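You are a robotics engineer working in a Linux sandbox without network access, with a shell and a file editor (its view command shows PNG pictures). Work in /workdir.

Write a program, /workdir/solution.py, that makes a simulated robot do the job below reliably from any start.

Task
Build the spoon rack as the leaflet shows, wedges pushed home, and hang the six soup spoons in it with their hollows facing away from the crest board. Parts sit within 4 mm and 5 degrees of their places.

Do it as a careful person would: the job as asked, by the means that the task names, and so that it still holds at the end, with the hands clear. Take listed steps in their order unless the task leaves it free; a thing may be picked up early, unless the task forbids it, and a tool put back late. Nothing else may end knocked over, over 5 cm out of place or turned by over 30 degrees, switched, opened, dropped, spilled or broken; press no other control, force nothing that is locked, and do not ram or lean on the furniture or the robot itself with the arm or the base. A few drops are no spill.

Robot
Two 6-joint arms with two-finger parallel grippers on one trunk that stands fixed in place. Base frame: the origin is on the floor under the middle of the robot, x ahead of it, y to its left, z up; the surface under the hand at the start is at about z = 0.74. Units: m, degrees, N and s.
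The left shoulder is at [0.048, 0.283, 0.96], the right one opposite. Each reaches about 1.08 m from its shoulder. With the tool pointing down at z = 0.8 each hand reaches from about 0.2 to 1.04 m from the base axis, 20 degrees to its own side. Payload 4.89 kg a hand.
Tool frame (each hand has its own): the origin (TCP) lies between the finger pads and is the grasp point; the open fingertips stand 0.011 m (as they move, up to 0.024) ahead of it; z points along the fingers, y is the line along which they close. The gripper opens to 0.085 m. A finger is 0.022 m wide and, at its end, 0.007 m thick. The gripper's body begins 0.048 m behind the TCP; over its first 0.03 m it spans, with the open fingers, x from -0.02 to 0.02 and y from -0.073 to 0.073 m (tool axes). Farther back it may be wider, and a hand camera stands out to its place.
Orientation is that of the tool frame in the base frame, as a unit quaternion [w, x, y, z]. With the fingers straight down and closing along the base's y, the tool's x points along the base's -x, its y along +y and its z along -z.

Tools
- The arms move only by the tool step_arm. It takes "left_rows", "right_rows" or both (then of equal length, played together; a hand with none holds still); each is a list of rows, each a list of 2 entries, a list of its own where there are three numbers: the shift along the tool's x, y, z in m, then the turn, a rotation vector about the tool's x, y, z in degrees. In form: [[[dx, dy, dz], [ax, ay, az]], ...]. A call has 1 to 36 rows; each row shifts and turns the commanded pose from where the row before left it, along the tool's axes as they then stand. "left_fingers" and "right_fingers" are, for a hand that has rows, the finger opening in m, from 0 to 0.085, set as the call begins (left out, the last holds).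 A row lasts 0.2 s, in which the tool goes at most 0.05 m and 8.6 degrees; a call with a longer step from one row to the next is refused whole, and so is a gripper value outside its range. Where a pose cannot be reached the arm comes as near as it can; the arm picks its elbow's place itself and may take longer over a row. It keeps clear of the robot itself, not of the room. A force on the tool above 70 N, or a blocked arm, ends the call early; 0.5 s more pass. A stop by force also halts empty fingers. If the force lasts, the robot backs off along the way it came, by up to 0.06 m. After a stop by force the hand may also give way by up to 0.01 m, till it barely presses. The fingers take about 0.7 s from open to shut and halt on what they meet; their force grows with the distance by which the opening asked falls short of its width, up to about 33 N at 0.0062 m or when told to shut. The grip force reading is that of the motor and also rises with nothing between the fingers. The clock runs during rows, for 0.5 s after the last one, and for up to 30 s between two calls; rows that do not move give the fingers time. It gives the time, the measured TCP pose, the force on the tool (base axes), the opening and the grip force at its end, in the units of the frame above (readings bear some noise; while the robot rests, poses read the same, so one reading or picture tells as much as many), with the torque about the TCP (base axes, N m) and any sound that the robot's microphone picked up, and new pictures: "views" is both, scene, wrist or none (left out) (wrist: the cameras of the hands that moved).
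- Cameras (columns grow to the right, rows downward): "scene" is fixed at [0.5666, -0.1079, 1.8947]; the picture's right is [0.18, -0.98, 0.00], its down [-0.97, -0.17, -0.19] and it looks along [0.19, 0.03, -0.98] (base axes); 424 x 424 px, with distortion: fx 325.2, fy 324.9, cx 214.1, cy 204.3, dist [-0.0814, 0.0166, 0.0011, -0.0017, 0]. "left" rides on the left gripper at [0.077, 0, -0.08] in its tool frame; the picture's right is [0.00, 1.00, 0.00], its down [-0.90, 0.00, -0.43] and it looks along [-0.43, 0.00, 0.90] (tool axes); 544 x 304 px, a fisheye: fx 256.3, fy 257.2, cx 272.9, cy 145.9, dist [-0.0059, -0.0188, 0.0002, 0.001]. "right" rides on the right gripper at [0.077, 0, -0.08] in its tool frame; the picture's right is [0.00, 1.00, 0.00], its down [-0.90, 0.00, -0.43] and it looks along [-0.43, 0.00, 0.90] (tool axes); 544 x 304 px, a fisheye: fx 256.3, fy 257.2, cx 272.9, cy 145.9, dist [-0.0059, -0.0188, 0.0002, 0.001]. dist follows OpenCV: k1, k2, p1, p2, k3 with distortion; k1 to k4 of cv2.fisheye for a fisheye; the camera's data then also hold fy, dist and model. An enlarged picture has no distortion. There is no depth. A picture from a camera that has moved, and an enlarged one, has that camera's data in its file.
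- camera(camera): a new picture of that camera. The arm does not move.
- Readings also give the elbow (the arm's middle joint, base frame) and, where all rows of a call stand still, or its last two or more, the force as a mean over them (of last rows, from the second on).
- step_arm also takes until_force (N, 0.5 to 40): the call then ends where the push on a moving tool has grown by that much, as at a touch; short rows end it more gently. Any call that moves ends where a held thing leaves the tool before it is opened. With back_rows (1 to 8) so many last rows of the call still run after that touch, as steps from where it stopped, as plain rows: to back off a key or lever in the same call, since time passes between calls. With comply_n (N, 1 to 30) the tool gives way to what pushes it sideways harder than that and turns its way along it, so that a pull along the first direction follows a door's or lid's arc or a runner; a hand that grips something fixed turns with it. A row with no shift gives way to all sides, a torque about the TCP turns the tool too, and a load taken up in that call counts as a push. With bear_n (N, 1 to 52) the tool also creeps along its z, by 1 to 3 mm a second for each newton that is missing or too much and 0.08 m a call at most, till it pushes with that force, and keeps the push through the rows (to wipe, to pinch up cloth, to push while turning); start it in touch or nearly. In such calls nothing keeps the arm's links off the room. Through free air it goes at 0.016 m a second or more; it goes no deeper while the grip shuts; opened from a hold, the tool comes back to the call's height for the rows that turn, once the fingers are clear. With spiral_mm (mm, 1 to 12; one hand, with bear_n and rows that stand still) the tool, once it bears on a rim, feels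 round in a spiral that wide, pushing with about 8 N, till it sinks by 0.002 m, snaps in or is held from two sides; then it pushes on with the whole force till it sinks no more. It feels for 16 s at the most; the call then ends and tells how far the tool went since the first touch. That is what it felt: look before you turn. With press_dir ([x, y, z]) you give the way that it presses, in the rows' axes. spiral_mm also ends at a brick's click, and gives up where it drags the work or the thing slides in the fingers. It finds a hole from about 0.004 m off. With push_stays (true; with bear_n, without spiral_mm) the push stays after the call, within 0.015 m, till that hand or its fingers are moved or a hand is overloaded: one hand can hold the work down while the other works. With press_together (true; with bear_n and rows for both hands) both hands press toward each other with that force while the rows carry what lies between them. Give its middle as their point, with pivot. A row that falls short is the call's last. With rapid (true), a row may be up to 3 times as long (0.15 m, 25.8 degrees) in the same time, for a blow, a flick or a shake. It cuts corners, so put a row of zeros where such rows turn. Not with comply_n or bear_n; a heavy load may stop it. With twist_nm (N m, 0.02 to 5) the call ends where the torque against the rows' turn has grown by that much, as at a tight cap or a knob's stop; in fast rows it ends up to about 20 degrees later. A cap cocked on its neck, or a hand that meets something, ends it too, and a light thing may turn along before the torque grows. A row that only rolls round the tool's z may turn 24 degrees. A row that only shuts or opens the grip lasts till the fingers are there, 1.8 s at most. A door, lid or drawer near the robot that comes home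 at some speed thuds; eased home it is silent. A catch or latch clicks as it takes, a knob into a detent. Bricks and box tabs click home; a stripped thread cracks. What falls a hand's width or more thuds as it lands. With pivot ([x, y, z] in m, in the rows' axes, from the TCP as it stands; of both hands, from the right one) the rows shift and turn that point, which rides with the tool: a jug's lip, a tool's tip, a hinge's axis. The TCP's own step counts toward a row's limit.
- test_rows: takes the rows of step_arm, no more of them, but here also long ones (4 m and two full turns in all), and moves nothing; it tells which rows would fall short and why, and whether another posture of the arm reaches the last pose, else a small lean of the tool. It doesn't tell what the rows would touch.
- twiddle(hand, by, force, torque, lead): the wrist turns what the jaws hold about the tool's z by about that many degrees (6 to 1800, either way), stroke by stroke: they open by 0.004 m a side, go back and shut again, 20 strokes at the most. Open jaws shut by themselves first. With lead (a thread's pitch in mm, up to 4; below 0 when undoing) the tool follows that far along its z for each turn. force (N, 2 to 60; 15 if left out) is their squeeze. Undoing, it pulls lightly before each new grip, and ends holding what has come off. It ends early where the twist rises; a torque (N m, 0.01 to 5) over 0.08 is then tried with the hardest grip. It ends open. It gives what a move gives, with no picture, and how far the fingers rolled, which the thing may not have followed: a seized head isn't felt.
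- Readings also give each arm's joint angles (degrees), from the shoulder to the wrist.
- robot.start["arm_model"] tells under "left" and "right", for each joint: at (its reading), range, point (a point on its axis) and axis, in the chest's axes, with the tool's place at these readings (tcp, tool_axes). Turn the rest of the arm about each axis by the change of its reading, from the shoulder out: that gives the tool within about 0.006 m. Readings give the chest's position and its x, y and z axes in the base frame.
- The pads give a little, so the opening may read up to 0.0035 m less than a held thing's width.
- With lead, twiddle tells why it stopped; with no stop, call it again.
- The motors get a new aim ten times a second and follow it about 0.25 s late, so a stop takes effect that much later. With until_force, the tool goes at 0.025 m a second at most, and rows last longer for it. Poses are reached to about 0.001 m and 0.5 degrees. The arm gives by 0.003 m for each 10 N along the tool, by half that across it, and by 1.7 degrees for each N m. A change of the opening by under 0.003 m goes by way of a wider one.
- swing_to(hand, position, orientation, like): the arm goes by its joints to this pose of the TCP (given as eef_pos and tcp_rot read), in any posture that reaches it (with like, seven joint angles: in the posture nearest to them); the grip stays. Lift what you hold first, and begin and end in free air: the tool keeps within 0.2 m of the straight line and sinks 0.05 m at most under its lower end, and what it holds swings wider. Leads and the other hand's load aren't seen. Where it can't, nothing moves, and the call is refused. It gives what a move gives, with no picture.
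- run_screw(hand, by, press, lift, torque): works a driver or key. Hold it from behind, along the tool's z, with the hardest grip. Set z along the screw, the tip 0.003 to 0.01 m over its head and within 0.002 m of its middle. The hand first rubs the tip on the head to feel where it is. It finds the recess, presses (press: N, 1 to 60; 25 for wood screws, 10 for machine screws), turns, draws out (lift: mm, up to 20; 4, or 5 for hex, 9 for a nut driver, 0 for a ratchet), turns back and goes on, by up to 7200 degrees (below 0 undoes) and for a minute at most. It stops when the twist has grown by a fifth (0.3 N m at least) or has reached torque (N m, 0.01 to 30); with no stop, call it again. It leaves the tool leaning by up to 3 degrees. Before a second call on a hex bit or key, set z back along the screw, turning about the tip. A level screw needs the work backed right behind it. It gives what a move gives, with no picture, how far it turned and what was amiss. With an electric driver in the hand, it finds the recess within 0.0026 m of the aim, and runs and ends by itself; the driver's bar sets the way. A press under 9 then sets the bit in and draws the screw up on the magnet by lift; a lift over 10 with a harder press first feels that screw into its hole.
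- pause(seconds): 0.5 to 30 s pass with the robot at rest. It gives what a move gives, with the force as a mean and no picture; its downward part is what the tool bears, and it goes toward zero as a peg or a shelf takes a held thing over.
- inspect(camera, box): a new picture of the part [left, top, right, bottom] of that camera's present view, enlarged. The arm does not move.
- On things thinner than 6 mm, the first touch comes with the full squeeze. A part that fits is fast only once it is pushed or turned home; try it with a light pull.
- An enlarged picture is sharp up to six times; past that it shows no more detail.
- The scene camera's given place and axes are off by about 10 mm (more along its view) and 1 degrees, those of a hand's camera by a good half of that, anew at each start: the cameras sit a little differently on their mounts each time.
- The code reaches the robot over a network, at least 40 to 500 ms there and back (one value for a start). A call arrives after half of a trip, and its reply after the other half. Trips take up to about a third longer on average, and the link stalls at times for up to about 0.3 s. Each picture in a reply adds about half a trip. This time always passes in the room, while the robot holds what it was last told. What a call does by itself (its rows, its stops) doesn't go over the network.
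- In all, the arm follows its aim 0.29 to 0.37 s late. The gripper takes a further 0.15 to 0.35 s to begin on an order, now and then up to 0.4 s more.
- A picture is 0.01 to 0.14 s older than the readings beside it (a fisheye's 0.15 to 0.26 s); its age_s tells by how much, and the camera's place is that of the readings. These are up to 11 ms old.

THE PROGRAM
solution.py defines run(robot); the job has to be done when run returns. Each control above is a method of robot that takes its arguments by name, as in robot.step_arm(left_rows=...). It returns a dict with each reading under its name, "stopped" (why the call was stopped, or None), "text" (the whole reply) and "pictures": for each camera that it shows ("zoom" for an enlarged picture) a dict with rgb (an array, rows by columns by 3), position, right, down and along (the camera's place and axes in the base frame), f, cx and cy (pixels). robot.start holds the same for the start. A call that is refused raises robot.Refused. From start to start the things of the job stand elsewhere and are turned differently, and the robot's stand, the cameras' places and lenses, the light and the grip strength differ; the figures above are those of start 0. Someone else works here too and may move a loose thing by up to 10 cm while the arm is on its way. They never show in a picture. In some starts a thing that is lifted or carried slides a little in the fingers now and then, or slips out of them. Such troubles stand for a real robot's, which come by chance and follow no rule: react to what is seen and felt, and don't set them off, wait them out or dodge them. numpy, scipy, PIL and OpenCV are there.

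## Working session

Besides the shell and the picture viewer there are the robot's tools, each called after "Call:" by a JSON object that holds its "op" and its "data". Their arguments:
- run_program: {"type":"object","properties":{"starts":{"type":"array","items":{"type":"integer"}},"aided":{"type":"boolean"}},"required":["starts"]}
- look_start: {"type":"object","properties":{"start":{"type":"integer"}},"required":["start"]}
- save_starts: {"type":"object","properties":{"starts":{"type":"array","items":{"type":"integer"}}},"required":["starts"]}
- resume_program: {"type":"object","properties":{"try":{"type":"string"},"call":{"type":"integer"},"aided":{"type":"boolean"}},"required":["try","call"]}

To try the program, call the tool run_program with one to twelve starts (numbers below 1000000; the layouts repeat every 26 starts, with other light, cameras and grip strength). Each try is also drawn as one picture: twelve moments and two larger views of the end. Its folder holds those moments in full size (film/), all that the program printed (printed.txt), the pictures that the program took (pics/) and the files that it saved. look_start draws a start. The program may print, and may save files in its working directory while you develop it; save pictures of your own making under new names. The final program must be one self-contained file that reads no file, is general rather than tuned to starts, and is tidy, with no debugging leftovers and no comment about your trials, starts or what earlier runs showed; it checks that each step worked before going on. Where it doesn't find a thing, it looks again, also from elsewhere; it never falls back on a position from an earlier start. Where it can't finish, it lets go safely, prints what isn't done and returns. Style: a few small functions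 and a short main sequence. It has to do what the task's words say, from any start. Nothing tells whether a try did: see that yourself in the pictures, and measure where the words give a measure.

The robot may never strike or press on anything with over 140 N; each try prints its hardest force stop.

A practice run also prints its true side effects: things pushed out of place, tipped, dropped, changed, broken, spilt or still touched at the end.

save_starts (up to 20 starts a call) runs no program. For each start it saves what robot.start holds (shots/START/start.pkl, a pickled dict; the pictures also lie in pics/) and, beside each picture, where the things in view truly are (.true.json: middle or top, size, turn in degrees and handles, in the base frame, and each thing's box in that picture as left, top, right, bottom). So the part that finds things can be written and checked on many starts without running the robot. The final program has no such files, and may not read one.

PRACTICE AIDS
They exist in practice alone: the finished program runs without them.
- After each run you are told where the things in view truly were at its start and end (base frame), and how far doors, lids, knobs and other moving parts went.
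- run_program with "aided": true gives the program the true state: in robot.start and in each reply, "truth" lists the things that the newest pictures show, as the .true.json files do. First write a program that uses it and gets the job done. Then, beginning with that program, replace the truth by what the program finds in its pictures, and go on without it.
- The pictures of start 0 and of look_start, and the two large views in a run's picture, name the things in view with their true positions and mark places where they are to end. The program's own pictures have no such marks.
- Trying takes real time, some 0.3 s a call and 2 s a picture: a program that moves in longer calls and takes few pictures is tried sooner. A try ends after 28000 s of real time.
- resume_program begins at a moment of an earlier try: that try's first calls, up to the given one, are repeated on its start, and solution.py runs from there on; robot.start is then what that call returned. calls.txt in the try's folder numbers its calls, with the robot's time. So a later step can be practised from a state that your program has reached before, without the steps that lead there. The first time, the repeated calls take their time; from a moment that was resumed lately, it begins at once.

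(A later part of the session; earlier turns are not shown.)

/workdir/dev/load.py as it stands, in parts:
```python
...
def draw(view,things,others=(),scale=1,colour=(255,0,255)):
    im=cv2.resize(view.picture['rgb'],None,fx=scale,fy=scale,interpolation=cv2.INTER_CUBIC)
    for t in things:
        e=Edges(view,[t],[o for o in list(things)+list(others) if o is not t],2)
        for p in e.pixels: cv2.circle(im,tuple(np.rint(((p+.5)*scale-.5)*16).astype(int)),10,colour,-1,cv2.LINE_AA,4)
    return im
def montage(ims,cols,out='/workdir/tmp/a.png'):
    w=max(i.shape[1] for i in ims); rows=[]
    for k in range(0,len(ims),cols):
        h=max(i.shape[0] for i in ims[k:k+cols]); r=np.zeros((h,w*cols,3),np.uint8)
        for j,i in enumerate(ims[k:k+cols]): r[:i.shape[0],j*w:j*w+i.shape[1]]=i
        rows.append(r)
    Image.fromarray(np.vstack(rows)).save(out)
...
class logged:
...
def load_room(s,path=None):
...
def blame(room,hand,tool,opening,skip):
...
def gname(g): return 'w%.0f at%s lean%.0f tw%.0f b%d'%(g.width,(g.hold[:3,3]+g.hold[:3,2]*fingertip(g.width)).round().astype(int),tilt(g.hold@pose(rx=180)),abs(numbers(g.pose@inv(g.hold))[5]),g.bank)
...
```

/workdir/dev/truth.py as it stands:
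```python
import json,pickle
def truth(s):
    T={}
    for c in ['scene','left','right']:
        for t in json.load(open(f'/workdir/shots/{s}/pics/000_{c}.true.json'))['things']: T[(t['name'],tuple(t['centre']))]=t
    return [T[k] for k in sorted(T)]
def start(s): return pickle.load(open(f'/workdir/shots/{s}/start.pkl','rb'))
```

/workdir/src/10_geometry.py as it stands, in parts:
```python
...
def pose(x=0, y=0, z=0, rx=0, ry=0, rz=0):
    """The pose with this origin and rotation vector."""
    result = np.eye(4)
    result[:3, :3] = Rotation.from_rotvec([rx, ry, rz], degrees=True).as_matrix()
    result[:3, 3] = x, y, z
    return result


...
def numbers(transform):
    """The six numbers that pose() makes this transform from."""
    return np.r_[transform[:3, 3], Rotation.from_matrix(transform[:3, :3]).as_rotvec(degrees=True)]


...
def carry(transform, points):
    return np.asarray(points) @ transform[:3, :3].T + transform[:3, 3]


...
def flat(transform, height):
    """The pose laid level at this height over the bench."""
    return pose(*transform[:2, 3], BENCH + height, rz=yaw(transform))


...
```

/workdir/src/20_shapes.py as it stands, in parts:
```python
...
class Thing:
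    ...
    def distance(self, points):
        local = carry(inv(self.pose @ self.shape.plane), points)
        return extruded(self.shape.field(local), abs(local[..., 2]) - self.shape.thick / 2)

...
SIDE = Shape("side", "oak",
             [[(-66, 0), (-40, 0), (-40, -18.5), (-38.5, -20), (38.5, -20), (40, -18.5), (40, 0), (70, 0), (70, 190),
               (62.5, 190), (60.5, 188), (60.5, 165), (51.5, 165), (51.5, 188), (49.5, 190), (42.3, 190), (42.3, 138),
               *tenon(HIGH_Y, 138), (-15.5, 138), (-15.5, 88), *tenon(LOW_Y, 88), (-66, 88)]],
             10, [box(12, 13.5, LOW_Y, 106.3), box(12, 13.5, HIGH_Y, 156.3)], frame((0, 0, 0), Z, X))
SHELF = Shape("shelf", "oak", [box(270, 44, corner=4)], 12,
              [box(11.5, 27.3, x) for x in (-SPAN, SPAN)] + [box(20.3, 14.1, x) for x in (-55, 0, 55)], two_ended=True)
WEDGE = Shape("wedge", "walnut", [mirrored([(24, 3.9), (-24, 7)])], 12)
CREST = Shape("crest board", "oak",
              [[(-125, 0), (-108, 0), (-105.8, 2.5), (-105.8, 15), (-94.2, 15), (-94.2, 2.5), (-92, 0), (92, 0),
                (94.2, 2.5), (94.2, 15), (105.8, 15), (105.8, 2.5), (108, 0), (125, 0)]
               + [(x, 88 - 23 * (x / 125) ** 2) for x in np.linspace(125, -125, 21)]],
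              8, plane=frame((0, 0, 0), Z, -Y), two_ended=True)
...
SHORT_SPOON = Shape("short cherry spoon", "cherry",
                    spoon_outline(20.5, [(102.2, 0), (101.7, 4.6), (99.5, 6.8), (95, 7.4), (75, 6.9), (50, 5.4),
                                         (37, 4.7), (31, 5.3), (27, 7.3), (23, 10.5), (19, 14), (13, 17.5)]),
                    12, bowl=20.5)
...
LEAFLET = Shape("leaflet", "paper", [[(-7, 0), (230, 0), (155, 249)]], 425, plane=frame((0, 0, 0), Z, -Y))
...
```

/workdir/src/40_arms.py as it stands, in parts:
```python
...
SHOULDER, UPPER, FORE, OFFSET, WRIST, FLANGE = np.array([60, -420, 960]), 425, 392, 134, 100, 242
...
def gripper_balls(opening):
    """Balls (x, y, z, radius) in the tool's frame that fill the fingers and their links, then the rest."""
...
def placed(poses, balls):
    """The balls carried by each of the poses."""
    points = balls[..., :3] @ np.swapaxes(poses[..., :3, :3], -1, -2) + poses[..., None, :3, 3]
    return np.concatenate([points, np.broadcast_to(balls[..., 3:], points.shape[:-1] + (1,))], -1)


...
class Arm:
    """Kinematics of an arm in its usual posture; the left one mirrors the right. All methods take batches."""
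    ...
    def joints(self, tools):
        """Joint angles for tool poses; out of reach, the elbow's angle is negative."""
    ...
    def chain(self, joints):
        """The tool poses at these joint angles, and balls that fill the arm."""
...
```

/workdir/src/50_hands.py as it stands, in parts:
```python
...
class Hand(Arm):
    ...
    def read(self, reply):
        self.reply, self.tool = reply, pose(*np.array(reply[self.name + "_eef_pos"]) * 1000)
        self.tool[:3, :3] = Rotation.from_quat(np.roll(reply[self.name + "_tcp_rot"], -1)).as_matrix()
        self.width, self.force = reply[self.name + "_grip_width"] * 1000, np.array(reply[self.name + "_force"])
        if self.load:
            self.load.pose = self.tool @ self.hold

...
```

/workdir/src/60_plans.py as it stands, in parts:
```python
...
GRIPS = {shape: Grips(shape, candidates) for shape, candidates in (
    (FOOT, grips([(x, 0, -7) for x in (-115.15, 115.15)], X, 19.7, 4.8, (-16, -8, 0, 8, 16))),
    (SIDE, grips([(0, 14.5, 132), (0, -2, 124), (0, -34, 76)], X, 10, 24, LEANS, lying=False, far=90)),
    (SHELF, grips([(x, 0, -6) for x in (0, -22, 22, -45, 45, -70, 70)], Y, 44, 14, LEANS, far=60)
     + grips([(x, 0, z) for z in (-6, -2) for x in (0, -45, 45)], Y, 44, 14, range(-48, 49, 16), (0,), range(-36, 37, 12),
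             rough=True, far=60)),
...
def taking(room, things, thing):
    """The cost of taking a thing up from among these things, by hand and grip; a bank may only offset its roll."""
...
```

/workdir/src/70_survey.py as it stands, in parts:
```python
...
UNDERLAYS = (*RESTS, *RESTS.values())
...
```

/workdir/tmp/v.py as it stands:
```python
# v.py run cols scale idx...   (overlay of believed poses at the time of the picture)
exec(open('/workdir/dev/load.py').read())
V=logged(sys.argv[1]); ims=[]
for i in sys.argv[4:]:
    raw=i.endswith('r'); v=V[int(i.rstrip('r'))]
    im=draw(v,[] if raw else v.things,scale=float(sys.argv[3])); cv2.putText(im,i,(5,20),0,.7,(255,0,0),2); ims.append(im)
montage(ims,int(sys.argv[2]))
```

```bash
cd /workdir; export OMP_NUM_THREADS=1; grep -B12 -A11 "#780 cpu604" runs/019_start29/log.txt | cut -c1-200;  grep -A11 "#820 cpu652" runs/019_start29/log.txt | cut -c1-200 | tail -12; grep -A11 "#891 cpu739" runs/019_start29/log.txt | cut -c1-200 | tail -12
```

```text
== fill 14 a short spoon #776 cpu595
 - locate short cherry spoon [ 958.4 -310.4  750.5] #776 cpu598
     r #777 t2210 n25   at [ 948.7 -318.2  845.8] err [ 1.4  1.6 -0.5] 0.2 F [0.4 0.1 0.2] w45.3   
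     r #779 t2216 n19   at [ 944.4 -325.8  845.4] err [1.3 0.8 0.6] 0.2 F [ 0.4 -0.7 -0.7] w46.0   
   fit spoon rest+ [211, 212] sup 0.61 seen 713 [ 1.6  0.6 -0.  -0.  -0.   0. ]  
   fit short cherry spoon [211, 212] sup 0.57 seen 263 [-0.5 -0.5 -4.8  0.8  5.8 -0.6] TRUE-belief [-0.  -0.6  0.3] yaw -0.1 tilt 0/1 roll -1 afloat -1.6
   fit short cherry spoon [211, 212] sup 0.56 seen 263 [-0.5 -0.6 -4.9 -1.   6.  -0.7] TRUE-belief [-0.1 -0.6  0.4] yaw -0.1 tilt 0/2 roll -1 afloat -1.9
   fit short cherry spoon [211, 212] sup 0.59 seen 264 [ -0.5  -2.   -3.6 -22.5   4.9  -1.5] TRUE-belief [ 0.1 -0.5 -0.4] yaw -0.3 tilt 0/1 roll -0 afloat -0.2
   fit short cherry spoon [211, 212] sup 0.53 seen 263 [-0.7  1.2 -5.1 19.8  6.5  0.6] TRUE-belief [-0.2 -0.5  0.7] yaw -0.1 tilt 0/3 roll -2 afloat -2.8
   fit short cherry spoon [211, 212] sup 0.39 seen 261 [ -0.8  -3.9  -1.1 -11.    3.5  -2.3] TRUE-belief [-1.6 -0.5 -0.9] yaw -1.2 tilt 0/33 roll 33 afloat -3.8
   fit short cherry spoon [211, 212] sup 0.49 seen 267 [-1.1  3.2 -4.4 15.5  2.9  2.6] TRUE-belief [-0.3 -0.1  1. ] yaw -1.2 tilt 0/28 roll -28 afloat -5.6
   fit short cherry spoon [211, 212] sup 0.50 seen 264 [ 0.2 -0.2  0.  -0.  -0.   0.1] TRUE-belief [-0.1 -0.4 -0. ] yaw -0.4 tilt 0/0 roll -0 afloat 0.0
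 - grasp short cherry spoon right w24 at[33  0 -3] lean12 tw57 bank0 cam[1. 0.] cost 10.3 to [698.5  97.8 114.8] #780 cpu604
     r #781 t2225 n12 open 85.0  at [ 949.9 -311.   806.7] err [1.4 0.6 1.2] 0.4 F [ 0.3 -0.1  0.5] w85.1   
   fit short cherry spoon [213] sup 0.58 seen 134 [ 0.1 -0.2  0.6  0.1 -0.1  0.1] TRUE-belief [-0.3 -0.5 -0.6] yaw -0.5 tilt 0/0 roll 0 afloat 0.5
   fit short cherry spoon [211, 212, 213] sup 0.57 seen 398 [ 0.3  0.2  0.6 -0.7  0.2 -0.1] TRUE-belief [ 0.1 -0.7 -0.6] yaw -0.3 tilt 0/1 roll -1 afloat 0.4
   fit short cherry spoon [211, 212, 213] sup 0.50 seen 398 [ 0.3 -0.5  0.  -0.  -0.   0.2] TRUE-belief [-0.2 -0.1 -0. ] yaw -0.5 tilt 0/0 roll -0 afloat 0.0
     r #783 t2229 n7  {'until_force': 5} at [ 951.8 -314.4  779. ] err [-1.1 -0.3 -0.5] 0.2 F [-0.2 -0.4  0.9] w85.1   
     r #784 t2230 n1  {'until_force': 5} at [ 952.9 -314.   780.1] err [-1.2 -0.2 -0.1] 0.4 F [-0.2 -0.3  0.4] w85.1   
     r #785 t2232 n5  {'until_force': 5} at [ 956.4 -315.4  766.6] err [-0.4 -0.4  0.1] 0.3 F [1.1 0.9 1.1] w85.1   
     r #786 t2234 n1 open 0.0  at [ 958.  -316.6  779.5] err [ 1.2 -1.6 13. ] 0.4 F [-2.4 -4.7 21.6] w0.0   
     r #787 t2237 n1 open 85.0  at [ 957.7 -316.6  779.1] err [ 0.9 -1.6 12.6] 0.4 F [-0.6  0.7  0. ] w85.1   
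     r #788 t2238 n4   at [ 948.2 -313.4  805. ] err [-0.9 -1.7 -0.7] 0.2 F [-0.9 -0.3 -0.3] w85.1   
!! TROUBLE the fingers did not get hold of the short cherry spoon
 - grasp short cherry spoon right w24 at[33  0 -3] lean12 tw57 bank0 cam[-1.  0.] cost 11.7 to [698.5  97.8 114.8] #820 cpu652
     r #821 t2351 n2 open 85.0  at [ 958.6 -306.8  806.2] err [0.1 0.2 0.7] 0.3 F [-0.1  0.9 -0.6] w85.1   
   fit short cherry spoon [229] sup 0.66 seen 134 [-0.3 -0.1  0.7  0.2 -0.   0.1] TRUE-belief [ 0.8  0.4 -0.7] yaw 0.2 tilt 0/0 roll 0 afloat 0.6
   fit short cherry spoon [227, 228, 229] sup 0.63 seen 402 [-0.1 -0.   0.5  1.7 -0.2 -0. ] TRUE-belief [ 0.9  0.3 -0.5] yaw 0.3 tilt 0/2 roll 2 afloat 0.0
   fit short cherry spoon [227, 228, 229] sup 0.56 seen 402 [-0.1 -0.1  0.  -0.   0.   0.1] TRUE-belief [ 0.9  0.4 -0. ] yaw 0.3 tilt 0/0 roll 0 afloat 0.0
     r #823 t2355 n7  {'until_force': 5} at [ 961.9 -309.4  780.2] err [-1.4  0.2  0.2] 0.2 F [ 0.4 -1.1  0.2] w85.1   
     r #824 t2356 n1  {'until_force': 5} at [ 963.6 -309.2  780.3] err [-0.8  0.5  0.4] 0.4 F [0. 0. 0.] w85.1   
     r #825 t2358 n5  {'until_force': 5} at [ 967.6 -310.5  766.8] err [0.6 0.4 0.6] 0.4 F [-1.  -0.1 -0.6] w85.1   
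     r #826 t2360 n1  {'until_force': 5} at [ 965.5 -311.6  766.5] err [ 0.  -0.6  0.8] 0.4 F [0.2 0.8 1.4] w85.1   
     r #827 t2360 n1  {'until_force': 5} at [ 966.2 -311.4  766.5] err [ 0.4 -1.   0.9] 0.6 F [-0.4 -1.3  1.9] w85.1   
     r #828 t2362 n1 open 0.0  at [ 968.2 -310.3  779.5] err [ 2.4  0.1 13.9] 0.4 F [-1.4 -0.9 21.9] w0.1   
     r #829 t2365 n1 open 85.0  at [ 968.  -310.2  779.1] err [ 2.2  0.2 13.5] 0.4 F [-0.2  0.2 -0.5] w85.1   
 - grasp short cherry spoon right w24 at[35  0 -3] lean12 tw57 bank0 cam[-1.  0.] cost 11.0 to [698.5  97.8 114.8] #891 cpu739
     r #892 t2588 n4 open 85.0  at [ 993.9 -316.8  805.5] err [-1.7  0.   0. ] 0.1 F [ 0.5  0.2 -0.9] w85.0   
   fit short cherry spoon [255] sup 0.45 seen 131 [ 0.3 -0.2  0.   0.1  0.1  0.1] TRUE-belief [ 0.  -0.2 -0. ] yaw -0.2 tilt 0/0 roll 0 afloat -0.1
   fit short cherry spoon [253, 254, 255] sup 0.53 seen 395 [ 0.2  0.3  0.7  0.6 -0.   0.2] TRUE-belief [ 0.5  0.  -0.7] yaw -0.2 tilt 0/1 roll 1 afloat 0.6
   fit short cherry spoon [253, 254, 255] sup 0.57 seen 395 [ 0.3 -0.   0.  -0.  -0.   0. ] TRUE-belief [ 0.2  0.  -0. ] yaw -0.2 tilt 0/0 roll 0 afloat 0.0
     r #894 t2592 n7  {'until_force': 5} at [ 999.7 -312.1  778.5] err [-0.6  0.9 -1.2] 0.4 F [ 0.4 -0.5 -0.4] w85.0   
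     r #895 t2593 n1  {'until_force': 5} at [ 999.8 -313.   780.3] err [-0.4  0.6 -0.5] 0.3 F [-0.6 -0.5  0.2] w85.0   
     r #896 t2595 n5  {'until_force': 5} at [1002.2 -311.   766.8] err [-0.1  0.6 -0.3] 0.2 F [-0.4 -0.8  0.6] w85.0   
     r #897 t2597 n1 open 0.0  at [1002.5 -309.9  779.3] err [ 0.2  1.7 12.2] 0.2 F [-4.2  1.9 20.2] w0.0   
     r #898 t2600 n1 open 85.0  at [1002.4 -309.9  779.3] err [ 0.1  1.7 12.2] 0.2 F [-0.7 -0.4  0.3] w85.0   
     r #899 t2601 n4   at [ 997.2 -317.4  804.8] err [ 1.1 -0.1 -1.4] 0.2 F [ 0.1  0.3 -0.6] w85.0   
!! TROUBLE the fingers did not get hold of the short cherry spoon
```

```bash
cd /workdir; export OMP_NUM_THREADS=1; python tmp/v.py 019_start29 2 1.2 211r 213r 229r 255r; cat > tmp/g3.py <<'E'
exec(open('/workdir/dev/load.py').read())
room=load_room(3,'/workdir/runs/019_start29/room_review803.pkl')
w=[t for t in room.things if t.shape is SHORT_SPOON and not t.seat][0]; print(numbers(w.pose))
w.pose=flat(w.pose,6)
for t in room.things:
    if t.shape in UNDERLAYS+(LEAFLET,): print(t.shape.name,t.distance(carry(w.pose,w.shape.points)).min(), t.distance(carry(w.pose,[(0,0,0),(33,0,0),(60,0,0),(88,0,0),(102,0,0)])))
c=taking(room,room.things,w)[1]
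for i in np.argsort(c)[:12]: print('%.1f'%c[i],gname(GRIPS[w.shape].each[i]),'%.0f'%GRIPS[w.shape].each[i].opening)
E
python tmp/g3.py
```

```text
[ 975.27 -345.66  746.24    3.81   -1.57   98.65]
leaflet 44.86890529130869 [64.37 68.7  72.25 75.93 77.77]
spoon rest 4.201872961414939 [25.62 20.62 16.62 12.38 10.38]
rest's rails 3.125 [24.62 19.62 15.62 11.38  9.38]
spoon rest 180.2113550477851 [202.13 197.08 192.95 188.67 186.52]
rest's rails 179.2095743690595 [201.13 196.08 191.95 187.67 185.52]
7.8 w24 at[33  0 -3] lean12 tw57 b0 85
8.0 w24 at[33  0 -3] lean12 tw57 b0 85
10.2 w24 at[34  0 -5] lean0 tw57 b0 85
10.2 w24 at[34  0 -5] lean0 tw57 b0 85
inf w15 at[98  0 -7] lean118 tw25 b0 40
inf w15 at[98  0 -7] lean118 tw45 b0 57
inf w15 at[98  0 -7] lean118 tw45 b0 57
inf w15 at[98  0 -7] lean118 tw57 b0 76
inf w15 at[98  0 -7] lean118 tw57 b0 76
inf w15 at[98  0 -7] lean118 tw25 b0 40
inf w15 at[98  0 -7] lean118 tw25 b0 40
inf w15 at[98  0 -7] lean118 tw45 b0 57
```

View /workdir/tmp/a.png

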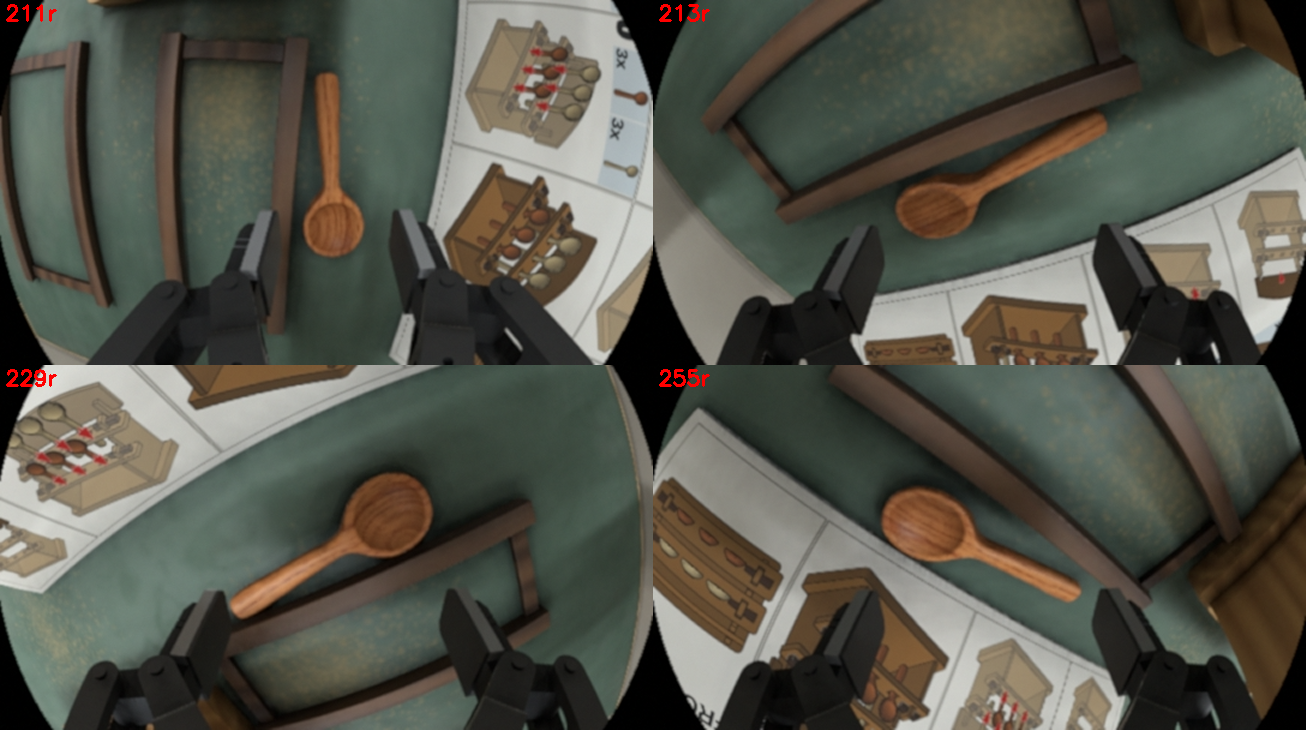

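```bash
cd /workdir; for s in 27 39 29; do echo ---$s; grep -B14 "fingers did not get hold of the wedge" runs/019_start$s/log.txt | grep -vE "^   fit wedge \[[0-9]+\] " | cut -c1-215; done
```

```text
---27
     l #149 t452 n16   at [673.3 890.2 796.7] err [ 0.4 -0.6  0.1] 0.2 F [-0.2 -0.2 -0.2] w54.2   
     l #151 t456 n12   at [669.8 891.1 796.5] err [-0.   0.   0.4] 0.1 F [0.5 0.2 0. ] w54.2   
   fit wedge [56, 57] sup 0.87 seen 115 [ 0.  -0.8 -1.   0.7 -0.2 -0.1] TRUE-belief [-0.   0.9  0.8] yaw -0.5 tilt 0/1 
   fit wedge [56, 57] sup 0.63 seen 111 [ 0.2  0.8 -1.  -0.6 -0.  -7.4] TRUE-belief [0.2 0.8 0.8] yaw 6.8 tilt 0/1 
   fit wedge [56, 57] sup 0.87 seen 114 [-0.5  0.2 -0.   0.  -0.  -0.2] TRUE-belief [0.4 0.6 0. ] yaw -0.3 tilt 0/0 
 - grasp wedge left w13 at[-12   0   4] lean50 tw0 bank0 cam[ 1. -0.] cost 0.8 to seat #152 cpu144
     l #153 t463 n19 open 29.0  at [616.5 868.3 791.6] err [-0.2 -0.6  0. ] 0.4 F [0.8 0.4 0.3] w29.1   
   fit wedge [56, 57, 58] sup 0.88 seen 167 [ 0.6 -0.1 -0.8  1.  -0.   0.2] TRUE-belief [-0.2  0.8  0.8] yaw -0.5 tilt 0/1 
   fit wedge [56, 57, 58] sup 0.90 seen 165 [-0.4  0.2 -0.   0.  -0.  -0.2] TRUE-belief [0.2 0.6 0. ] yaw -0.3 tilt 0/0 
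     l #155 t467 n7  {'until_force': 5} at [636.5 864.8 774.2] err [ 0.2  0.1 -0.6] 0.2 F [-0.2 -1.1 -0.4] w29.1   
     l #156 t469 n5  {'until_force': 5} at [647.2 868.1 788.5] err [0. 0. 0.] 0.0 F [-0.1  0.6 -0.3] w29.1 stopped in row 5 (left hand): the arm was blocked (forearm on somethin  
     l #157 t470 n1 open 29.0  at [647.1 868.  788.4] err [-0.1 -0.1 -0.1] 0.0 F [ 1.   0.6 -1. ] w29.1   
     l #158 t472 n4   at [617.1 873.8 813.8] err [-0.  -0.4 -0.3] 0.2 F [-0.7 -0.4  0.4] w29.1   
!! TROUBLE the fingers did not get hold of the wedge
--
     l #177 t548 n21   at [643.6 851.7 797.3] err [-0.8 -1.2 -0.7] 0.2 F [ 0.1 -0.2 -0.2] w29.1   
     l #179 t553 n10   at [647.  868.5 798.7] err [-0.2 -0.2  0.5] 0.3 F [ 0.1 -0.2  0.9] w29.1   
   fit wedge [68, 69] sup 0.84 seen 130 [-0.1 -0.2 -0.1 -0.3  0.1  0.2] TRUE-belief [0.2 0.2 0.1] yaw -0.4 tilt 0/0 
   fit wedge [68, 69] sup 0.55 seen 130 [ 0.4  0.1  0.1  0.4 -0.1 -7.3] TRUE-belief [ 0.5  0.1 -0.1] yaw 7.1 tilt 0/0 
   fit wedge [68, 69] sup 0.83 seen 130 [-0.  0. -0. -0.  0. -0.] TRUE-belief [0.2 0.2 0. ] yaw -0.4 tilt 0/0 
 - grasp wedge left w13 at[-12   0   4] lean50 tw0 bank0 cam[-1.  0.] cost 0.9 to seat #180 cpu185
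     l #181 t562 n32 open 29.0  at [616.7 868.8 790.9] err [-0.2 -0.5 -0.7] 0.2 F [ 0.3 -0.5 -0.7] w29.1   
   fit wedge [68, 69, 70] sup 0.85 seen 157 [-0.  -0.1 -0.1 -0.4 -0.   0.1] TRUE-belief [0.2 0.2 0.1] yaw -0.5 tilt 0/0 
   fit wedge [68, 69, 70] sup 0.83 seen 157 [-0.  0. -0. -0. -0. -0.] TRUE-belief [0.2 0.2 0. ] yaw -0.4 tilt 0/0 
     l #183 t566 n7  {'until_force': 5} at [636.6 865.6 774.4] err [ 0.1  0.5 -0.6] 0.3 F [-0.2 -0.5 -0.7] w29.1   
     l #184 t569 n5  {'until_force': 5} at [646.8 867.6 788.3] err [0. 0. 0.] 0.0 F [0.4 1.  0.3] w29.1 stopped in row 5 (left hand): the arm was blocked (forearm on somethin  
     l #185 t570 n1 open 29.0  at [646.9 867.5 788.4] err [ 0.1 -0.1  0.1] 0.0 F [ 1.5 -0.5 -0.2] w29.1   
     l #186 t571 n4   at [616.5 873.  814.5] err [-0.2 -0.9  0.6] 0.1 F [ 0.2 -0.5 -0.3] w29.1   
!! TROUBLE the fingers did not get hold of the wedge
---39
   fit wedge [92, 93] sup 0.61 seen 113 [ 0.  -1.5  1.3 -1.5 -4.3  1.3] TRUE-belief [-0.5  0.   2.1] yaw 3.4 tilt 0/88 
   fit wedge [92, 93] sup 0.69 seen 117 [ 0.3  0.7 -1.7  2.4  0.3 -8.5] TRUE-belief [0.1 0.  1.7] yaw 7.7 tilt 0/2 
   fit wedge [92, 93] sup 0.65 seen 116 [ 0.6 -0.9 -1.2  1.  -4.7  5.8] TRUE-belief [-0.2  0.4  1.5] yaw 4.0 tilt 0/91 
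   fit wedge [92, 93] sup 0.75 seen 117 [-0.6  0.3 -0.  -0.  -0.   0.1] TRUE-belief [ 0.7 -0.5  0. ] yaw 0.1 tilt 0/0 
 - grasp wedge right w13 at[-20   0  -2] lean10 tw0 bank0 cam[-1.  0.] cost 0.0 to seat #332 cpu190
     r #333 t892 n11 open 29.0  at [ 926.7 -415.4  807.3] err [ 0.4 -0.1  0.4] 0.3 F [ 1.  -0.4 -0.9] w29.3   
   fit wedge [92, 93, 94] sup 0.83 seen 170 [ 0.3 -0.5 -1.  -1.3  0.5 -0.5] TRUE-belief [ 0.1 -0.4  1. ] yaw 0.6 tilt 0/1 
   fit wedge [92, 93, 94] sup 0.78 seen 170 [-0.5 -0.1 -0.  -0.  -0.   0.1] TRUE-belief [ 0.6 -0.3  0. ] yaw 0.5 tilt 0/0 
     r #335 t896 n7  {'until_force': 5} at [ 928.2 -410.9  781.1] err [-0.   0.4  0.1] 0.2 F [ 0.5  0.7 -0.8] w29.3   
     r #336 t898 n5  {'until_force': 5} at [ 932.1 -411.5  778.4] err [ 2.7 -2.3 11.2] 0.9 F [ 0.3 -0.2  0.1] w29.3   
     r #337 t899 n3  {'until_force': 5} at [ 933.8 -411.1  779.9] err [0. 0. 0.] 0.0 F [ 0.7  0.6 -0.3] w29.3 stopped in row 3 (right hand): the arm was blocked (forearm on somethi  
     r #338 t900 n1 open 29.0  at [ 933.9 -411.4  780.1] err [ 0.1 -0.3  0.2] 0.0 F [-0.9  1.1 -0.3] w29.3   
     r #339 t902 n4   at [ 928.6 -418.5  816.8] err [-1.  -1.6 -2.5] 0.3 F [ 0.   0.3 -0.4] w29.3   
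!! TROUBLE the fingers did not get hold of the wedge
--
   fit wedge [107, 108] sup 0.63 seen 121 [ 0.4  1.1 -0.5 -5.3  5.1  6.3] TRUE-belief [ 0.1 -0.3 -0.2] yaw -2.1 tilt 0/85 
   fit wedge [107, 108] sup 0.64 seen 129 [-0.3 -0.6 -0.2 -0.3 19.7 -0.4] TRUE-belief [ 0.3 -0.2  0.5] yaw 3.8 tilt 0/16 
   fit wedge [107, 108] sup 0.64 seen 127 [-0.   1.7  0.3  0.5  0.8 -5.5] TRUE-belief [ 0.3  0.2 -0.9] yaw 2.5 tilt 0/91 
   fit wedge [107, 108] sup 0.93 seen 129 [ 0.  -0.1 -0.   0.  -0.   0.1] TRUE-belief [ 0.1 -0.3  0. ] yaw 0.3 tilt 0/0 
 - grasp wedge right w13 at[-20   0  -2] lean10 tw0 bank0 cam[ 1. -0.] cost 0.1 to seat #367 cpu241
     r #368 t1013 n8 open 29.0  at [ 927.1 -415.8  807.9] err [ 0.3 -0.3  1. ] 0.2 F [-0.4 -0.2  0.2] w29.3   
   fit wedge [107, 108, 109] sup 0.87 seen 172 [ 0.   0.1 -0.3 -0.1 -0.1  0. ] TRUE-belief [ 0.2 -0.3  0.3] yaw 0.3 tilt 0/0 
   fit wedge [107, 108, 109] sup 0.87 seen 172 [ 0.1  0.  -0.   0.  -0.   0. ] TRUE-belief [ 0.1 -0.4  0. ] yaw 0.3 tilt 0/0 
     r #370 t1017 n7  {'until_force': 5} at [ 929.2 -411.6  781.1] err [ 0.2 -0.4  0.4] 0.4 F [-0.5  0.2 -0.9] w29.3   
     r #371 t1019 n5  {'until_force': 5} at [ 932.2 -411.1  779.6] err [ 2.  -2.  12.6] 1.0 F [0.1 0.4 0.7] w29.3   
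     r #372 t1020 n4  {'until_force': 5} at [ 934.9 -410.7  780.3] err [0. 0. 0.] 0.0 F [-0.4 -0.3  0.4] w29.3 stopped in row 4 (right hand): the arm was blocked (forearm on somethi  
     r #373 t1021 n1 open 29.0  at [ 935.1 -411.1  780.4] err [ 0.2 -0.4  0.1] 0.1 F [-0.2  0.9 -0.1] w29.3   
     r #374 t1023 n4   at [ 930.6 -417.1  816.8] err [-0.  -0.6 -2.8] 0.3 F [0.1 0.4 0.2] w29.3   
!! TROUBLE the fingers did not get hold of the wedge
---29
   fit wedge [97, 98] sup 0.50 seen 103 [  1.7  -4.7 -11.9  12.1  -0.5   2.4] TRUE-belief [-5.1  0.7 23.9] yaw -2.4 tilt 91/12 
   fit wedge [97, 98] sup 0.45 seen 109 [ 2.8 -0.3  8.2  3.1  0.3 -0.5] TRUE-belief [-8.1 -1.6 13. ] yaw -0.4 tilt 91/93 
   fit wedge [97, 98] sup 0.53 seen 112 [-1.5  7.5 -1.5 -4.  -6.4 -3.2] TRUE-belief [-7.9 -0.1 13.5] yaw 3.0 tilt 91/8 
   fit wedge [97, 98] sup 0.50 seen 133 [-0.3  0.8 -8.9  4.5  1.  13.6] TRUE-belief [-9.6  0.6 11.7] yaw -0.5 tilt 91/94 
   fit wedge [97, 98] sup 0.40 seen 127 [-0.8  2.7 -0.  -0.   0.   0. ] TRUE-belief [-7.  -2.8 12. ] yaw 2.9 tilt 91/0 
 - grasp wedge left w10 at[11  0 -3] lean12 tw0 bank0 cam[-1.  0.] cost 9.2 to [648.5 228.6 -49.6] #376 cpu243
     r #377 t981 n19   at [ 473.  -284.3 1117.5] err [1.5 1.7 0.7] 0.2 F [ 0.  -0.8 -0.4] w34.7   
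     l #378 t985 n15 open 22.0  at [709.4 245.6 806.7] err [-0.5  2.4 -0. ] 0.3 F [-0.5  0.4  1.2] w21.8   
   fit wedge [97, 98, 99] sup 0.47 seen 153 [-0.5  1.8 -1.9  0.4 -0.1 -0.4] TRUE-belief [-9.4 -0.9 15.5] yaw 3.4 tilt 91/7 
   fit wedge [97, 98, 99] sup 0.31 seen 178 [-1.  -0.7 -0.  -0.   0.   0.2] TRUE-belief [-8.4 -0.2 12. ] yaw 3.2 tilt 91/0 
     l #380 t989 n8  {'until_force': 5} at [709.5 245.2 785.1] err [ 0.4  0.6 -0.2] 0.3 F [-0.8 -0.1  1.6] w22.3 stopped in row 8 (left hand): the force on the tool changed by as much  
     l #381 t990 n1 open 22.0  at [709.5 245.2 785.2] err [ 0.4  0.6 -0.1] 0.4 F [-0.7  0.8  1.4] w22.3   
     l #382 t992 n4   at [712.2 242.7 825.8] err [-0.3  1.1  0.8] 0.4 F [-0.1 -0.1  0. ] w22.1   
!! TROUBLE the fingers did not get hold of the wedge
```

```bash
cd /workdir; export OMP_NUM_THREADS=1; sed -n '156,158p' runs/019_start27/calls.txt | cut -c1-600; sed -n '336,338p' runs/019_start39/calls.txt | cut -c1-600; grep -h "blocked" runs/01[89]_start*/log.txt | cut -c1-200; cat > tmp/g4.py <<'E'
exec(open('/workdir/dev/load.py').read())
for s,run_,i,name in ((1,'019_start27',58,'left'),(13,'019_start39',94,'right')):
    V=logged(run_); v=V[i]; room=load_room(s,sorted(glob.glob(f'/workdir/runs/{run_}/room_review*'))[0])
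    for t,u in zip(room.things,v.things): pass
    hand=[h for h in room.hands if h.name==name][0]
    room.things=v.things
    for d in (20,28,34,40):
        tool=v.tool@pose(z=d); print(d,tool[:3,3],hand.joints(tool),blame(room,hand,tool,29,[t for t in room.things if t.shape is WEDGE]))
    b=hand.chain(hand.joints(tool))[1]; print(np.c_[b,carry(inv(room.bench),b[:,:3])].round())
E
python tmp/g4.py
```

```text
156 469.4 s step_arm
157 470.4 s step_arm
158 471.9 s step_arm
336 897.8 s step_arm
337 899.1 s step_arm
338 900.3 s step_arm
     l #156 t469 n5  {'until_force': 5} at [647.2 868.1 788.5] err [0. 0. 0.] 0.0 F [-0.1  0.6 -0.3] w29.1 stopped in row 5 (left hand): the arm was blocked (forearm on somethin  
     l #184 t569 n5  {'until_force': 5} at [646.8 867.6 788.3] err [0. 0. 0.] 0.0 F [0.4 1.  0.3] w29.1 stopped in row 5 (left hand): the arm was blocked (forearm on somethin  
     r #337 t899 n3  {'until_force': 5} at [ 933.8 -411.1  779.9] err [0. 0. 0.] 0.0 F [ 0.7  0.6 -0.3] w29.3 stopped in row 3 (right hand): the arm was blocked (forearm on somethi  
     r #372 t1020 n4  {'until_force': 5} at [ 934.9 -410.7  780.3] err [0. 0. 0.] 0.0 F [-0.4 -0.3  0.4] w29.3 stopped in row 4 (right hand): the arm was blocked (forearm on somethi  
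     r #764 t2230 n23  {'until_force': 3} at [ 632.7 -510.7  897.5] err [0. 0. 0.] 0.0 F [ 0.3 -0.8 -0.9] w24.8 stopped in row 23 (right hand): the arm was blocked (forearm on someth  
     r #775 t2256 n4   at [ 632.7 -507.7  899.4] err [0. 0. 0.] 0.0 F [-0.2  0.3 -0.1] w40.8 stopped in row 2 (right hand): the arm was blocked (forearm on somethi  
20 [631.55 865.01 778.73] [-63.57  47.78 102.01 165.86  42.04 111.02] (np.float64(15.330943989940238), 'bench ball22(r0) sl24')
28 [637.53 863.69 773.58] [-63.01  48.73 101.33 166.72  42.19 111.82] (np.float64(10.183130994779049), 'bench ball22(r0) sl24')
34 [642.02 862.7  769.72] [-62.6   49.44 100.8  167.34  42.32 112.41] (np.float64(6.3222712484081285), 'bench ball22(r0) sl24')
40 [646.5  861.71 765.86] [-62.18  50.15 100.26 167.94  42.44 113.  ] (np.float64(2.4614115020372083), 'bench ball22(r0) sl24')
[[ 228.  442. 1042.   66. -117.  668.  302.]
 [ 266.  514. 1110.   66.  -39.  692.  370.]
 [ 304.  586. 1178.   66.   39.  716.  438.]
 [ 334.  644. 1232.   66.  101.  735.  492.]
 [ 230.  699. 1232.   62.   67.  848.  492.]
 [ 232.  731. 1181.   46.   90.  869.  441.]
 [ 246.  757. 1130.   46.  118.  878.  390.]
 [ 259.  782. 1079.   46.  146.  886.  339.]
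 [ 273.  808. 1028.   46.  174.  895.  288.]
 [ 286.  834.  977.   46.  201.  903.  237.]
 [ 298.  856.  932.   46.  225.  911.  192.]
 [ 289.  887.  891.   46.  241.  939.  151.]
 [ 322.  869.  891.   46.  252.  903.  151.]
 [ 356.  852.  891.   46.  263.  867.  151.]
 [ 389.  834.  891.   46.  275.  831.  151.]
 [ 466.  902.  922.   46.  376.  824.  182.]
 [ 448.  868.  910.   46.  340.  813.  170.]
 [ 430.  834.  897.   46.  303.  802.  157.]
 [ 412.  800.  885.   46.  267.  791.  145.]
 [ 446.  906.  938.   46.  366.  841.  198.]
 [ 482.  898.  907.   46.  385.  810.  167.]]
20 [ 928.49 -412.47  787.71] [-11.07  61.22  50.44 115.08  80.44 -71.6 ] (np.float64(21.913920257838527), 'side2 ball12(r46) sl42')
28 [ 929.21 -411.25  779.84] [-10.98  61.84  50.41 115.7   80.45 -71.51] (np.float64(14.01233623713631), 'side2 ball12(r46) sl42')
34 [ 929.75 -410.35  773.93] [-10.91  62.32  50.37 116.15  80.45 -71.44] (np.float64(8.08618305330549), 'side2 ball12(r46) sl42')
40 [ 930.29 -409.44  768.03] [-10.84  62.81  50.32 116.59  80.46 -71.37] (np.float64(2.160059746570596), 'side2 ball12(r46) sl42')
[[ 197. -306. 1018.   66. -235.  390.  278.]
 [ 290. -324. 1067.   66. -156.  443.  327.]
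 [ 383. -341. 1115.   66.  -78.  496.  375.]
 [ 457. -356. 1154.   66.  -16.  539.  414.]
 [ 435. -471. 1154.   62.   51.  441.  414.]
 [ 486. -494. 1131.   46.  103.  461.  391.]
 [ 539. -505. 1108.   46.  147.  491.  368.]
 [ 592. -515. 1085.   46.  192.  521.  345.]
 [ 645. -525. 1062.   46.  237.  552.  322.]
 [ 698. -535. 1039.   46.  282.  582.  299.]
 [ 744. -544. 1019.   46.  320.  608.  279.]
 [ 783. -574. 1000.   46.  369.  614.  260.]
 [ 789. -537. 1000.   46.  348.  645.  260.]
 [ 797. -500. 1000.   46.  326.  676.  260.]
 [ 804. -463. 1000.   46.  305.  708.  260.]
 [ 909. -446. 1006.   46.  367.  794.  266.]
 [ 869. -439. 1004.   46.  334.  771.  264.]
 [ 830. -431. 1001.   46.  301.  749.  261.]
 [ 791. -424.  999.   46.  268.  726.  259.]
 [ 906. -450. 1032.   46.  369.  789.  292.]
 [ 911. -443.  985.   46.  367.  797.  245.]]
```

View /workdir/runs/019_start39/film.png

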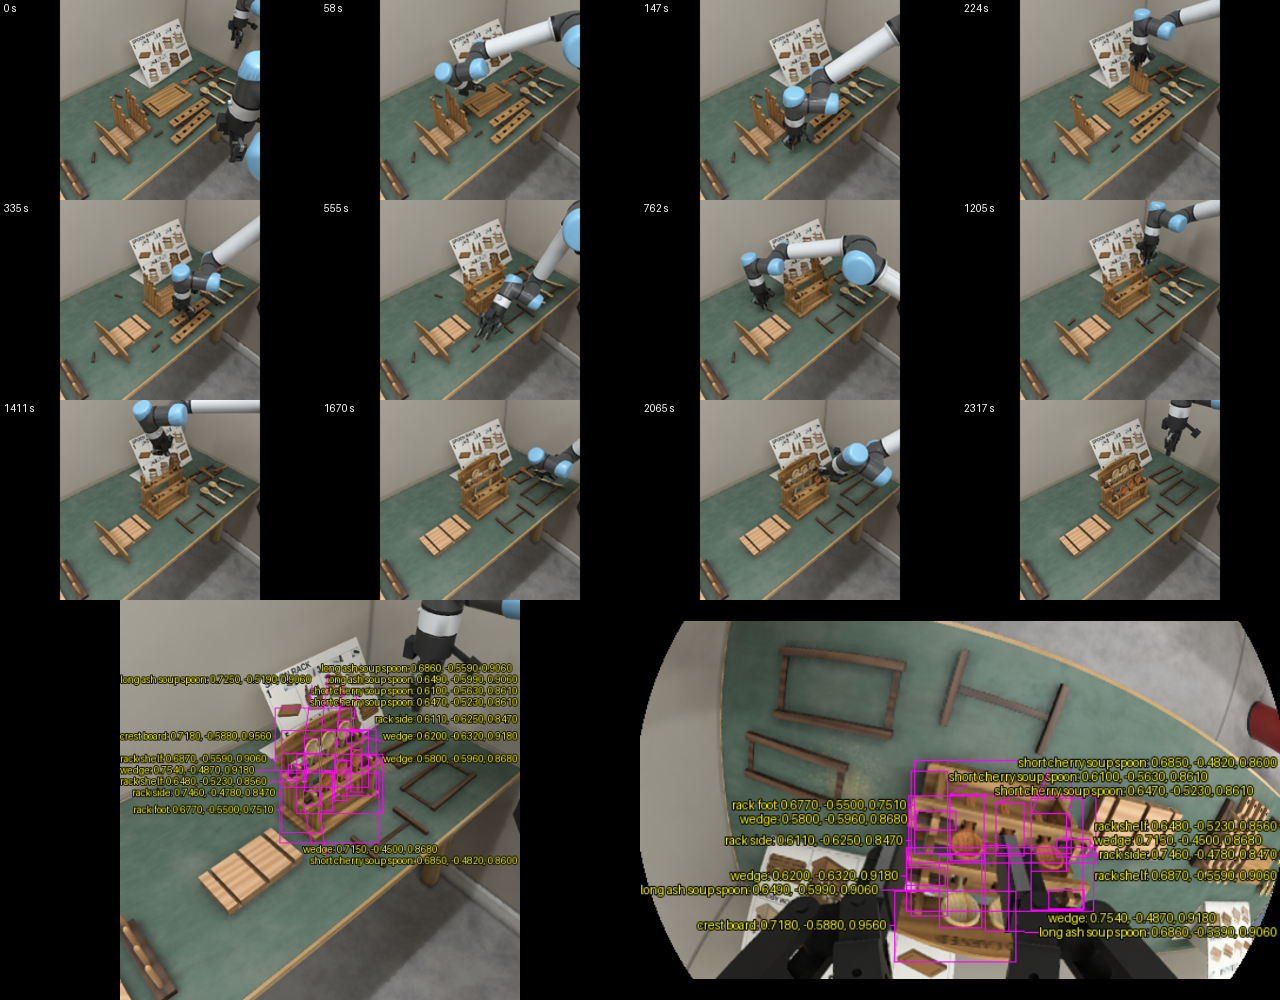

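```bash
cd /workdir; export OMP_NUM_THREADS=1; grep -B8 -A16 "#764 t2230" runs/019_start39/log.txt | grep -v "   fit" | cut -c1-220; cat > tmp/g4.py <<'E'
exec(open('/workdir/dev/load.py').read())
V=logged('019_start39'); k=[i for i,r in enumerate(V.R) if norm(r['tcp']-(632.7,-510.7,897.5))<70]; print(k,[V.R[i]['tcp'] for i in k])
for s,run_,i,name,ats in ((1,'019_start27',58,'left',[(636.5,864.8,774.2),(646.5,861.7,765.9)]),(13,'019_start39',94,'right',[(932.1,-411.5,778.4)]),(13,'019_start39',k[-1],'right',[(632.7,-510.7,897.5)])):
    V=logged(run_); v=V[i]; hand=Arm(name)
    for at in ats:
        tool=v.tool.copy(); tool[:3,3]=at; j=hand.joints(tool)
        pan, lift, elbow=np.radians(j[:3]); ahead,side=X*np.cos(pan)+Y*np.sin(pan),Y*np.cos(pan)-X*np.sin(pan)
        upper,fore=(ahead*np.sin(a)+Z*np.cos(a) for a in (lift,lift+elbow)); M=hand.mirror[:3,:3]
        end=SHOULDER+UPPER*upper+FORE*fore
        best=[]
        for t in v.things:
            if t.shape in (SIDE,CREST,SHELF,LEAFLET) or t.seat:
                P=(carry(t.pose,t.shape.points)@M-end)@np.array([fore,side,np.cross(fore,side)]).T
                r=np.hypot(np.hypot(P[:,1]-7,P[:,2]),np.maximum(P[:,0],0)); best.append((r.min(),t.shape.name,P[r.argmin()]))
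        print(j,sorted(best,key=lambda b:b[0])[:2])
E
python tmp/g4.py
```

```text
     r #758 t2216 n1  {'until_force': 5} at [ 633.1 -509.5  940.9] err [-0.4 -0.3 -0.6] 0.3 F [-0.2 -0.4 -0.3] w24.8   
     r #759 t2218 n1  {'until_force': 5} at [ 632.9 -508.4  942. ] err [-0.4  0.6  0.1] 0.2 F [-0.2  0.5 -0.1] w24.8   
     r #760 t2219 n1  {'until_force': 5} at [ 632.9 -508.5  942. ] err [-0.5  1.   0.3] 0.2 F [-0.1 -0.3 -0.2] w24.8   
     r #761 t2220 n1  {'until_force': 5} at [ 633.1 -509.5  940.7] err [-0.3  0.4 -0.7] 0.2 F [-0.4  1.4 -0.1] w24.8   
     r #762 t2221 n1  {'until_force': 5} at [ 633.  -509.4  940.8] err [-0.3  0.3 -1.1] 0.2 F [-0.2  0.1  0.1] w24.8   
     carry z [190, 188, 187, 186, 184, 183, 181, 180, 179, 177]
     r #763 t2224 n10  {'until_force': 3} at [ 632.9 -509.3  927. ] err [-0.4  0.4 -0.9] 0.2 F [-0.5 -0.1 -0.3] w24.8   
     carry z [175, 171, 167, 163, 159, 156, 152, 148, 144, 140, 136, 132]
     r #764 t2230 n23  {'until_force': 3} at [ 632.7 -510.7  897.5] err [0. 0. 0.] 0.0 F [ 0.3 -0.8 -0.9] w24.8 stopped in row 23 (right hand): the arm was blocked (forearm on someth  
     carry z [152, 158, 163, 169, 174, 180, 185, 191, 196]
     r #765 t2233 n9   at [ 632.8 -510.2  946.6] err [0.1 0.5 0. ] 0.0 F [-0.1 -0.5 -0.7] w24.8   
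 - peck 2 0 #765 cpu569
     r #767 t2236 n2  {'until_force': 5} at [ 634.8 -510.9  941.6] err [-0.2  0.2 -0.2] 0.2 F [0.3 0.4 0.1] w24.8   
     carry z [189, 188, 187, 185, 184, 182, 181, 180, 178, 177]
     r #768 t2239 n10  {'until_force': 3} at [ 634.6 -510.9  933.9] err [-0.4  0.2  0.1] 0.1 F [ 0.5 -0.3  0.9] w24.8 stopped in row 9 (right hand): the force on the tool changed by as muc  
     r #769 t2240 n3   at [ 634.5 -509.7  946.2] err [-0.5  1.4 -0.5] 0.2 F [ 0.1  0.4 -0.3] w24.8   
 - peck -2 0 #769 cpu569
     r #771 t2243 n2  {'until_force': 5} at [ 631.9 -507.7  941.9] err [-1.   1.1 -0.4] 0.3 F [-0.8  0.1  0. ] w24.8   
     carry z [190, 189, 187, 186, 184, 183, 182, 180, 179, 177]
[10, 13, 31, 34, 35, 36, 202, 208, 222, 223, 224, 225] [array([ 681.2, -539.7,  888.7]), array([ 598.2, -504.3,  857.2]), array([ 574.3, -517.2,  915.1]), array([ 668.8, -503.1,  936.6]), array([ 668.7, -502.3,  902.1]), array([ 674.8, -495.6,  912.7]), array([ 640.6, -517.1,  938.8]), array([ 567.4, -522.7,  906.7]), array([ 633.1, -508.8,  963.3]), array([ 632.8, -510.2,  946.5]), array([ 634.5, -509.7,  946.2]), array([ 632.8, -507.6,  899.6])]
[-63.15  48.64 101.32 166.48  42.16 111.63] [(np.float64(66.9138739029855), 'crest board', array([ 55.66,  10.14, -37.  ])), (np.float64(290.2162056164479), 'shelf', array([-40.9 , 292.92, -49.74]))]
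[-62.18  50.14 100.27 167.94  42.44 113.  ] [(np.float64(57.22496910847925), 'crest board', array([ 48.32,   2.72, -30.36])), (np.float64(281.88787948800615), 'shelf', array([-49.07, 285.29, -44.91]))]
[-10.96  62.42  49.47 115.34  80.45 -71.49] [(np.float64(60.906986259459586), 'side', array([ 16.98,  22.75, -56.33])), (np.float64(108.95498535808183), 'shelf', array([   0.62,   32.12, -106.02]))]
[ -9.01  51.95 123.64 256.36 123.6    5.2 ] [(np.float64(175.84230721807512), 'side', array([ 12.28, -81.4 , 151.51])), (np.float64(180.25012448516884), 'shelf', array([ -7.35, -93.69, 149.5 ]))]
```

```bash
cd /workdir; export OMP_NUM_THREADS=1; grep -A12 "#771 t2243" runs/019_start39/log.txt | grep -v "   fit" | cut -c1-220; cat > tmp/g4.py <<'E'
exec(open('/workdir/dev/load.py').read())
V=logged('019_start39'); v=V[224]; hand=Arm('right')
for at in ((632.7,-510.7,897.5),(632.7,-510.7,885),(632.7,-507.7,899.4)):
    tool=v.tool.copy(); tool[:3,3]=at; j=hand.joints(tool); b=hand.chain(j)[1]; print(j)
    print(carry(inv(v.frame),b[10:,:3]).round().T)
    g=placed(tool,gripper_balls(25)); d=norm(g[:,None,:3]-b[None,5:15,:3],axis=-1)-g[:,None,3]-b[None,5:15,3]; print(d.min(),np.unravel_index(d.argmin(),d.shape))
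    for t in v.things:
        d=t.distance(b[:,:3])-b[:,3]
        if d.min()<60: print(t.shape.name,d.min(),d.argmin())
montage([draw(V[i],[]) for i in (222,225)]+[np.array(Image.open('/workdir/runs/019_start39/film/'+f).convert('RGB')) for f in sorted(__import__('os').listdir('/workdir/runs/019_start39/film'))[-2:]],2)
E
python tmp/g4.py
```

```text
     r #771 t2243 n2  {'until_force': 5} at [ 631.9 -507.7  941.9] err [-1.   1.1 -0.4] 0.3 F [-0.8  0.1  0. ] w24.8   
     carry z [190, 189, 187, 186, 184, 183, 182, 180, 179, 177]
     r #772 t2246 n10  {'until_force': 3} at [ 632.8 -508.8  928. ] err [-0.1  0.  -0.3] 0.3 F [ 0.8 -0.2  0.5] w24.8   
     carry z [175, 172, 168, 164, 160, 156, 152, 148, 145, 141, 137, 133]
     r #773 t2252 n24  {'until_force': 3} at [ 633.  -508.8  886.9] err [0.1 0.1 4.8] 0.5 F [ 0.3  0.  -0.3] w24.8   
     r #774 t2254 n1 open 40.0  at [ 632.7 -509.   887.2] err [-0.2 -0.1  5.1] 0.5 F [-0.5 -0.7 -0.6] w40.8   
     r #775 t2256 n4   at [ 632.7 -507.7  899.4] err [0. 0. 0.] 0.0 F [-0.2  0.3 -0.1] w40.8 stopped in row 2 (right hand): the arm was blocked (forearm on somethi  
 - verify short cherry spoon #776 cpu570
     r #777 t2263 n25   at [ 612.1 -468.5  972.7] err [ 0.3 -0.5  0.1] 0.2 F [0.2 0.2 0.2] w40.8   
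[ -9.08  51.54 123.94 255.64 123.39   5.3 ]
[[ 36.  52.  31.   8. -14. -21. -27. -32. -38. -47.   0.]
 [429. 413. 443. 474. 505. 544. 540. 536. 532. 543. 545.]
 [140.  94.  94.  94.  94. 192. 153. 113.  74. 196. 189.]]
11.900293798273765 (np.int64(45), np.int64(9))
rest's rails 52.79679854516387 11
[ -9.08  53.56 123.26 256.97 123.39   5.3 ]
[[ 37.  52.  31.   8. -14. -21. -27. -32. -38. -47.   0.]
 [430. 413. 443. 474. 505. 544. 540. 536. 532. 543. 545.]
 [128.  81.  81.  81.  81. 180. 140. 101.  61. 183. 176.]]
11.900293798273793 (np.int64(45), np.int64(9))
spoon rest 52.551689983354294 11
rest's rails 43.04466140867001 11
[ -8.63  51.24 123.97 255.31 123.83   5.39]
[[ 35.  51.  29.   7. -16. -23. -29. -34. -40. -49.  -2.]
 [431. 416. 446. 476. 507. 546. 542. 538. 534. 545. 547.]
 [142.  95.  95.  95.  95. 194. 155. 115.  76. 198. 191.]]
11.800165488895175 (np.int64(45), np.int64(9))
rest's rails 56.108079103634836 11
```

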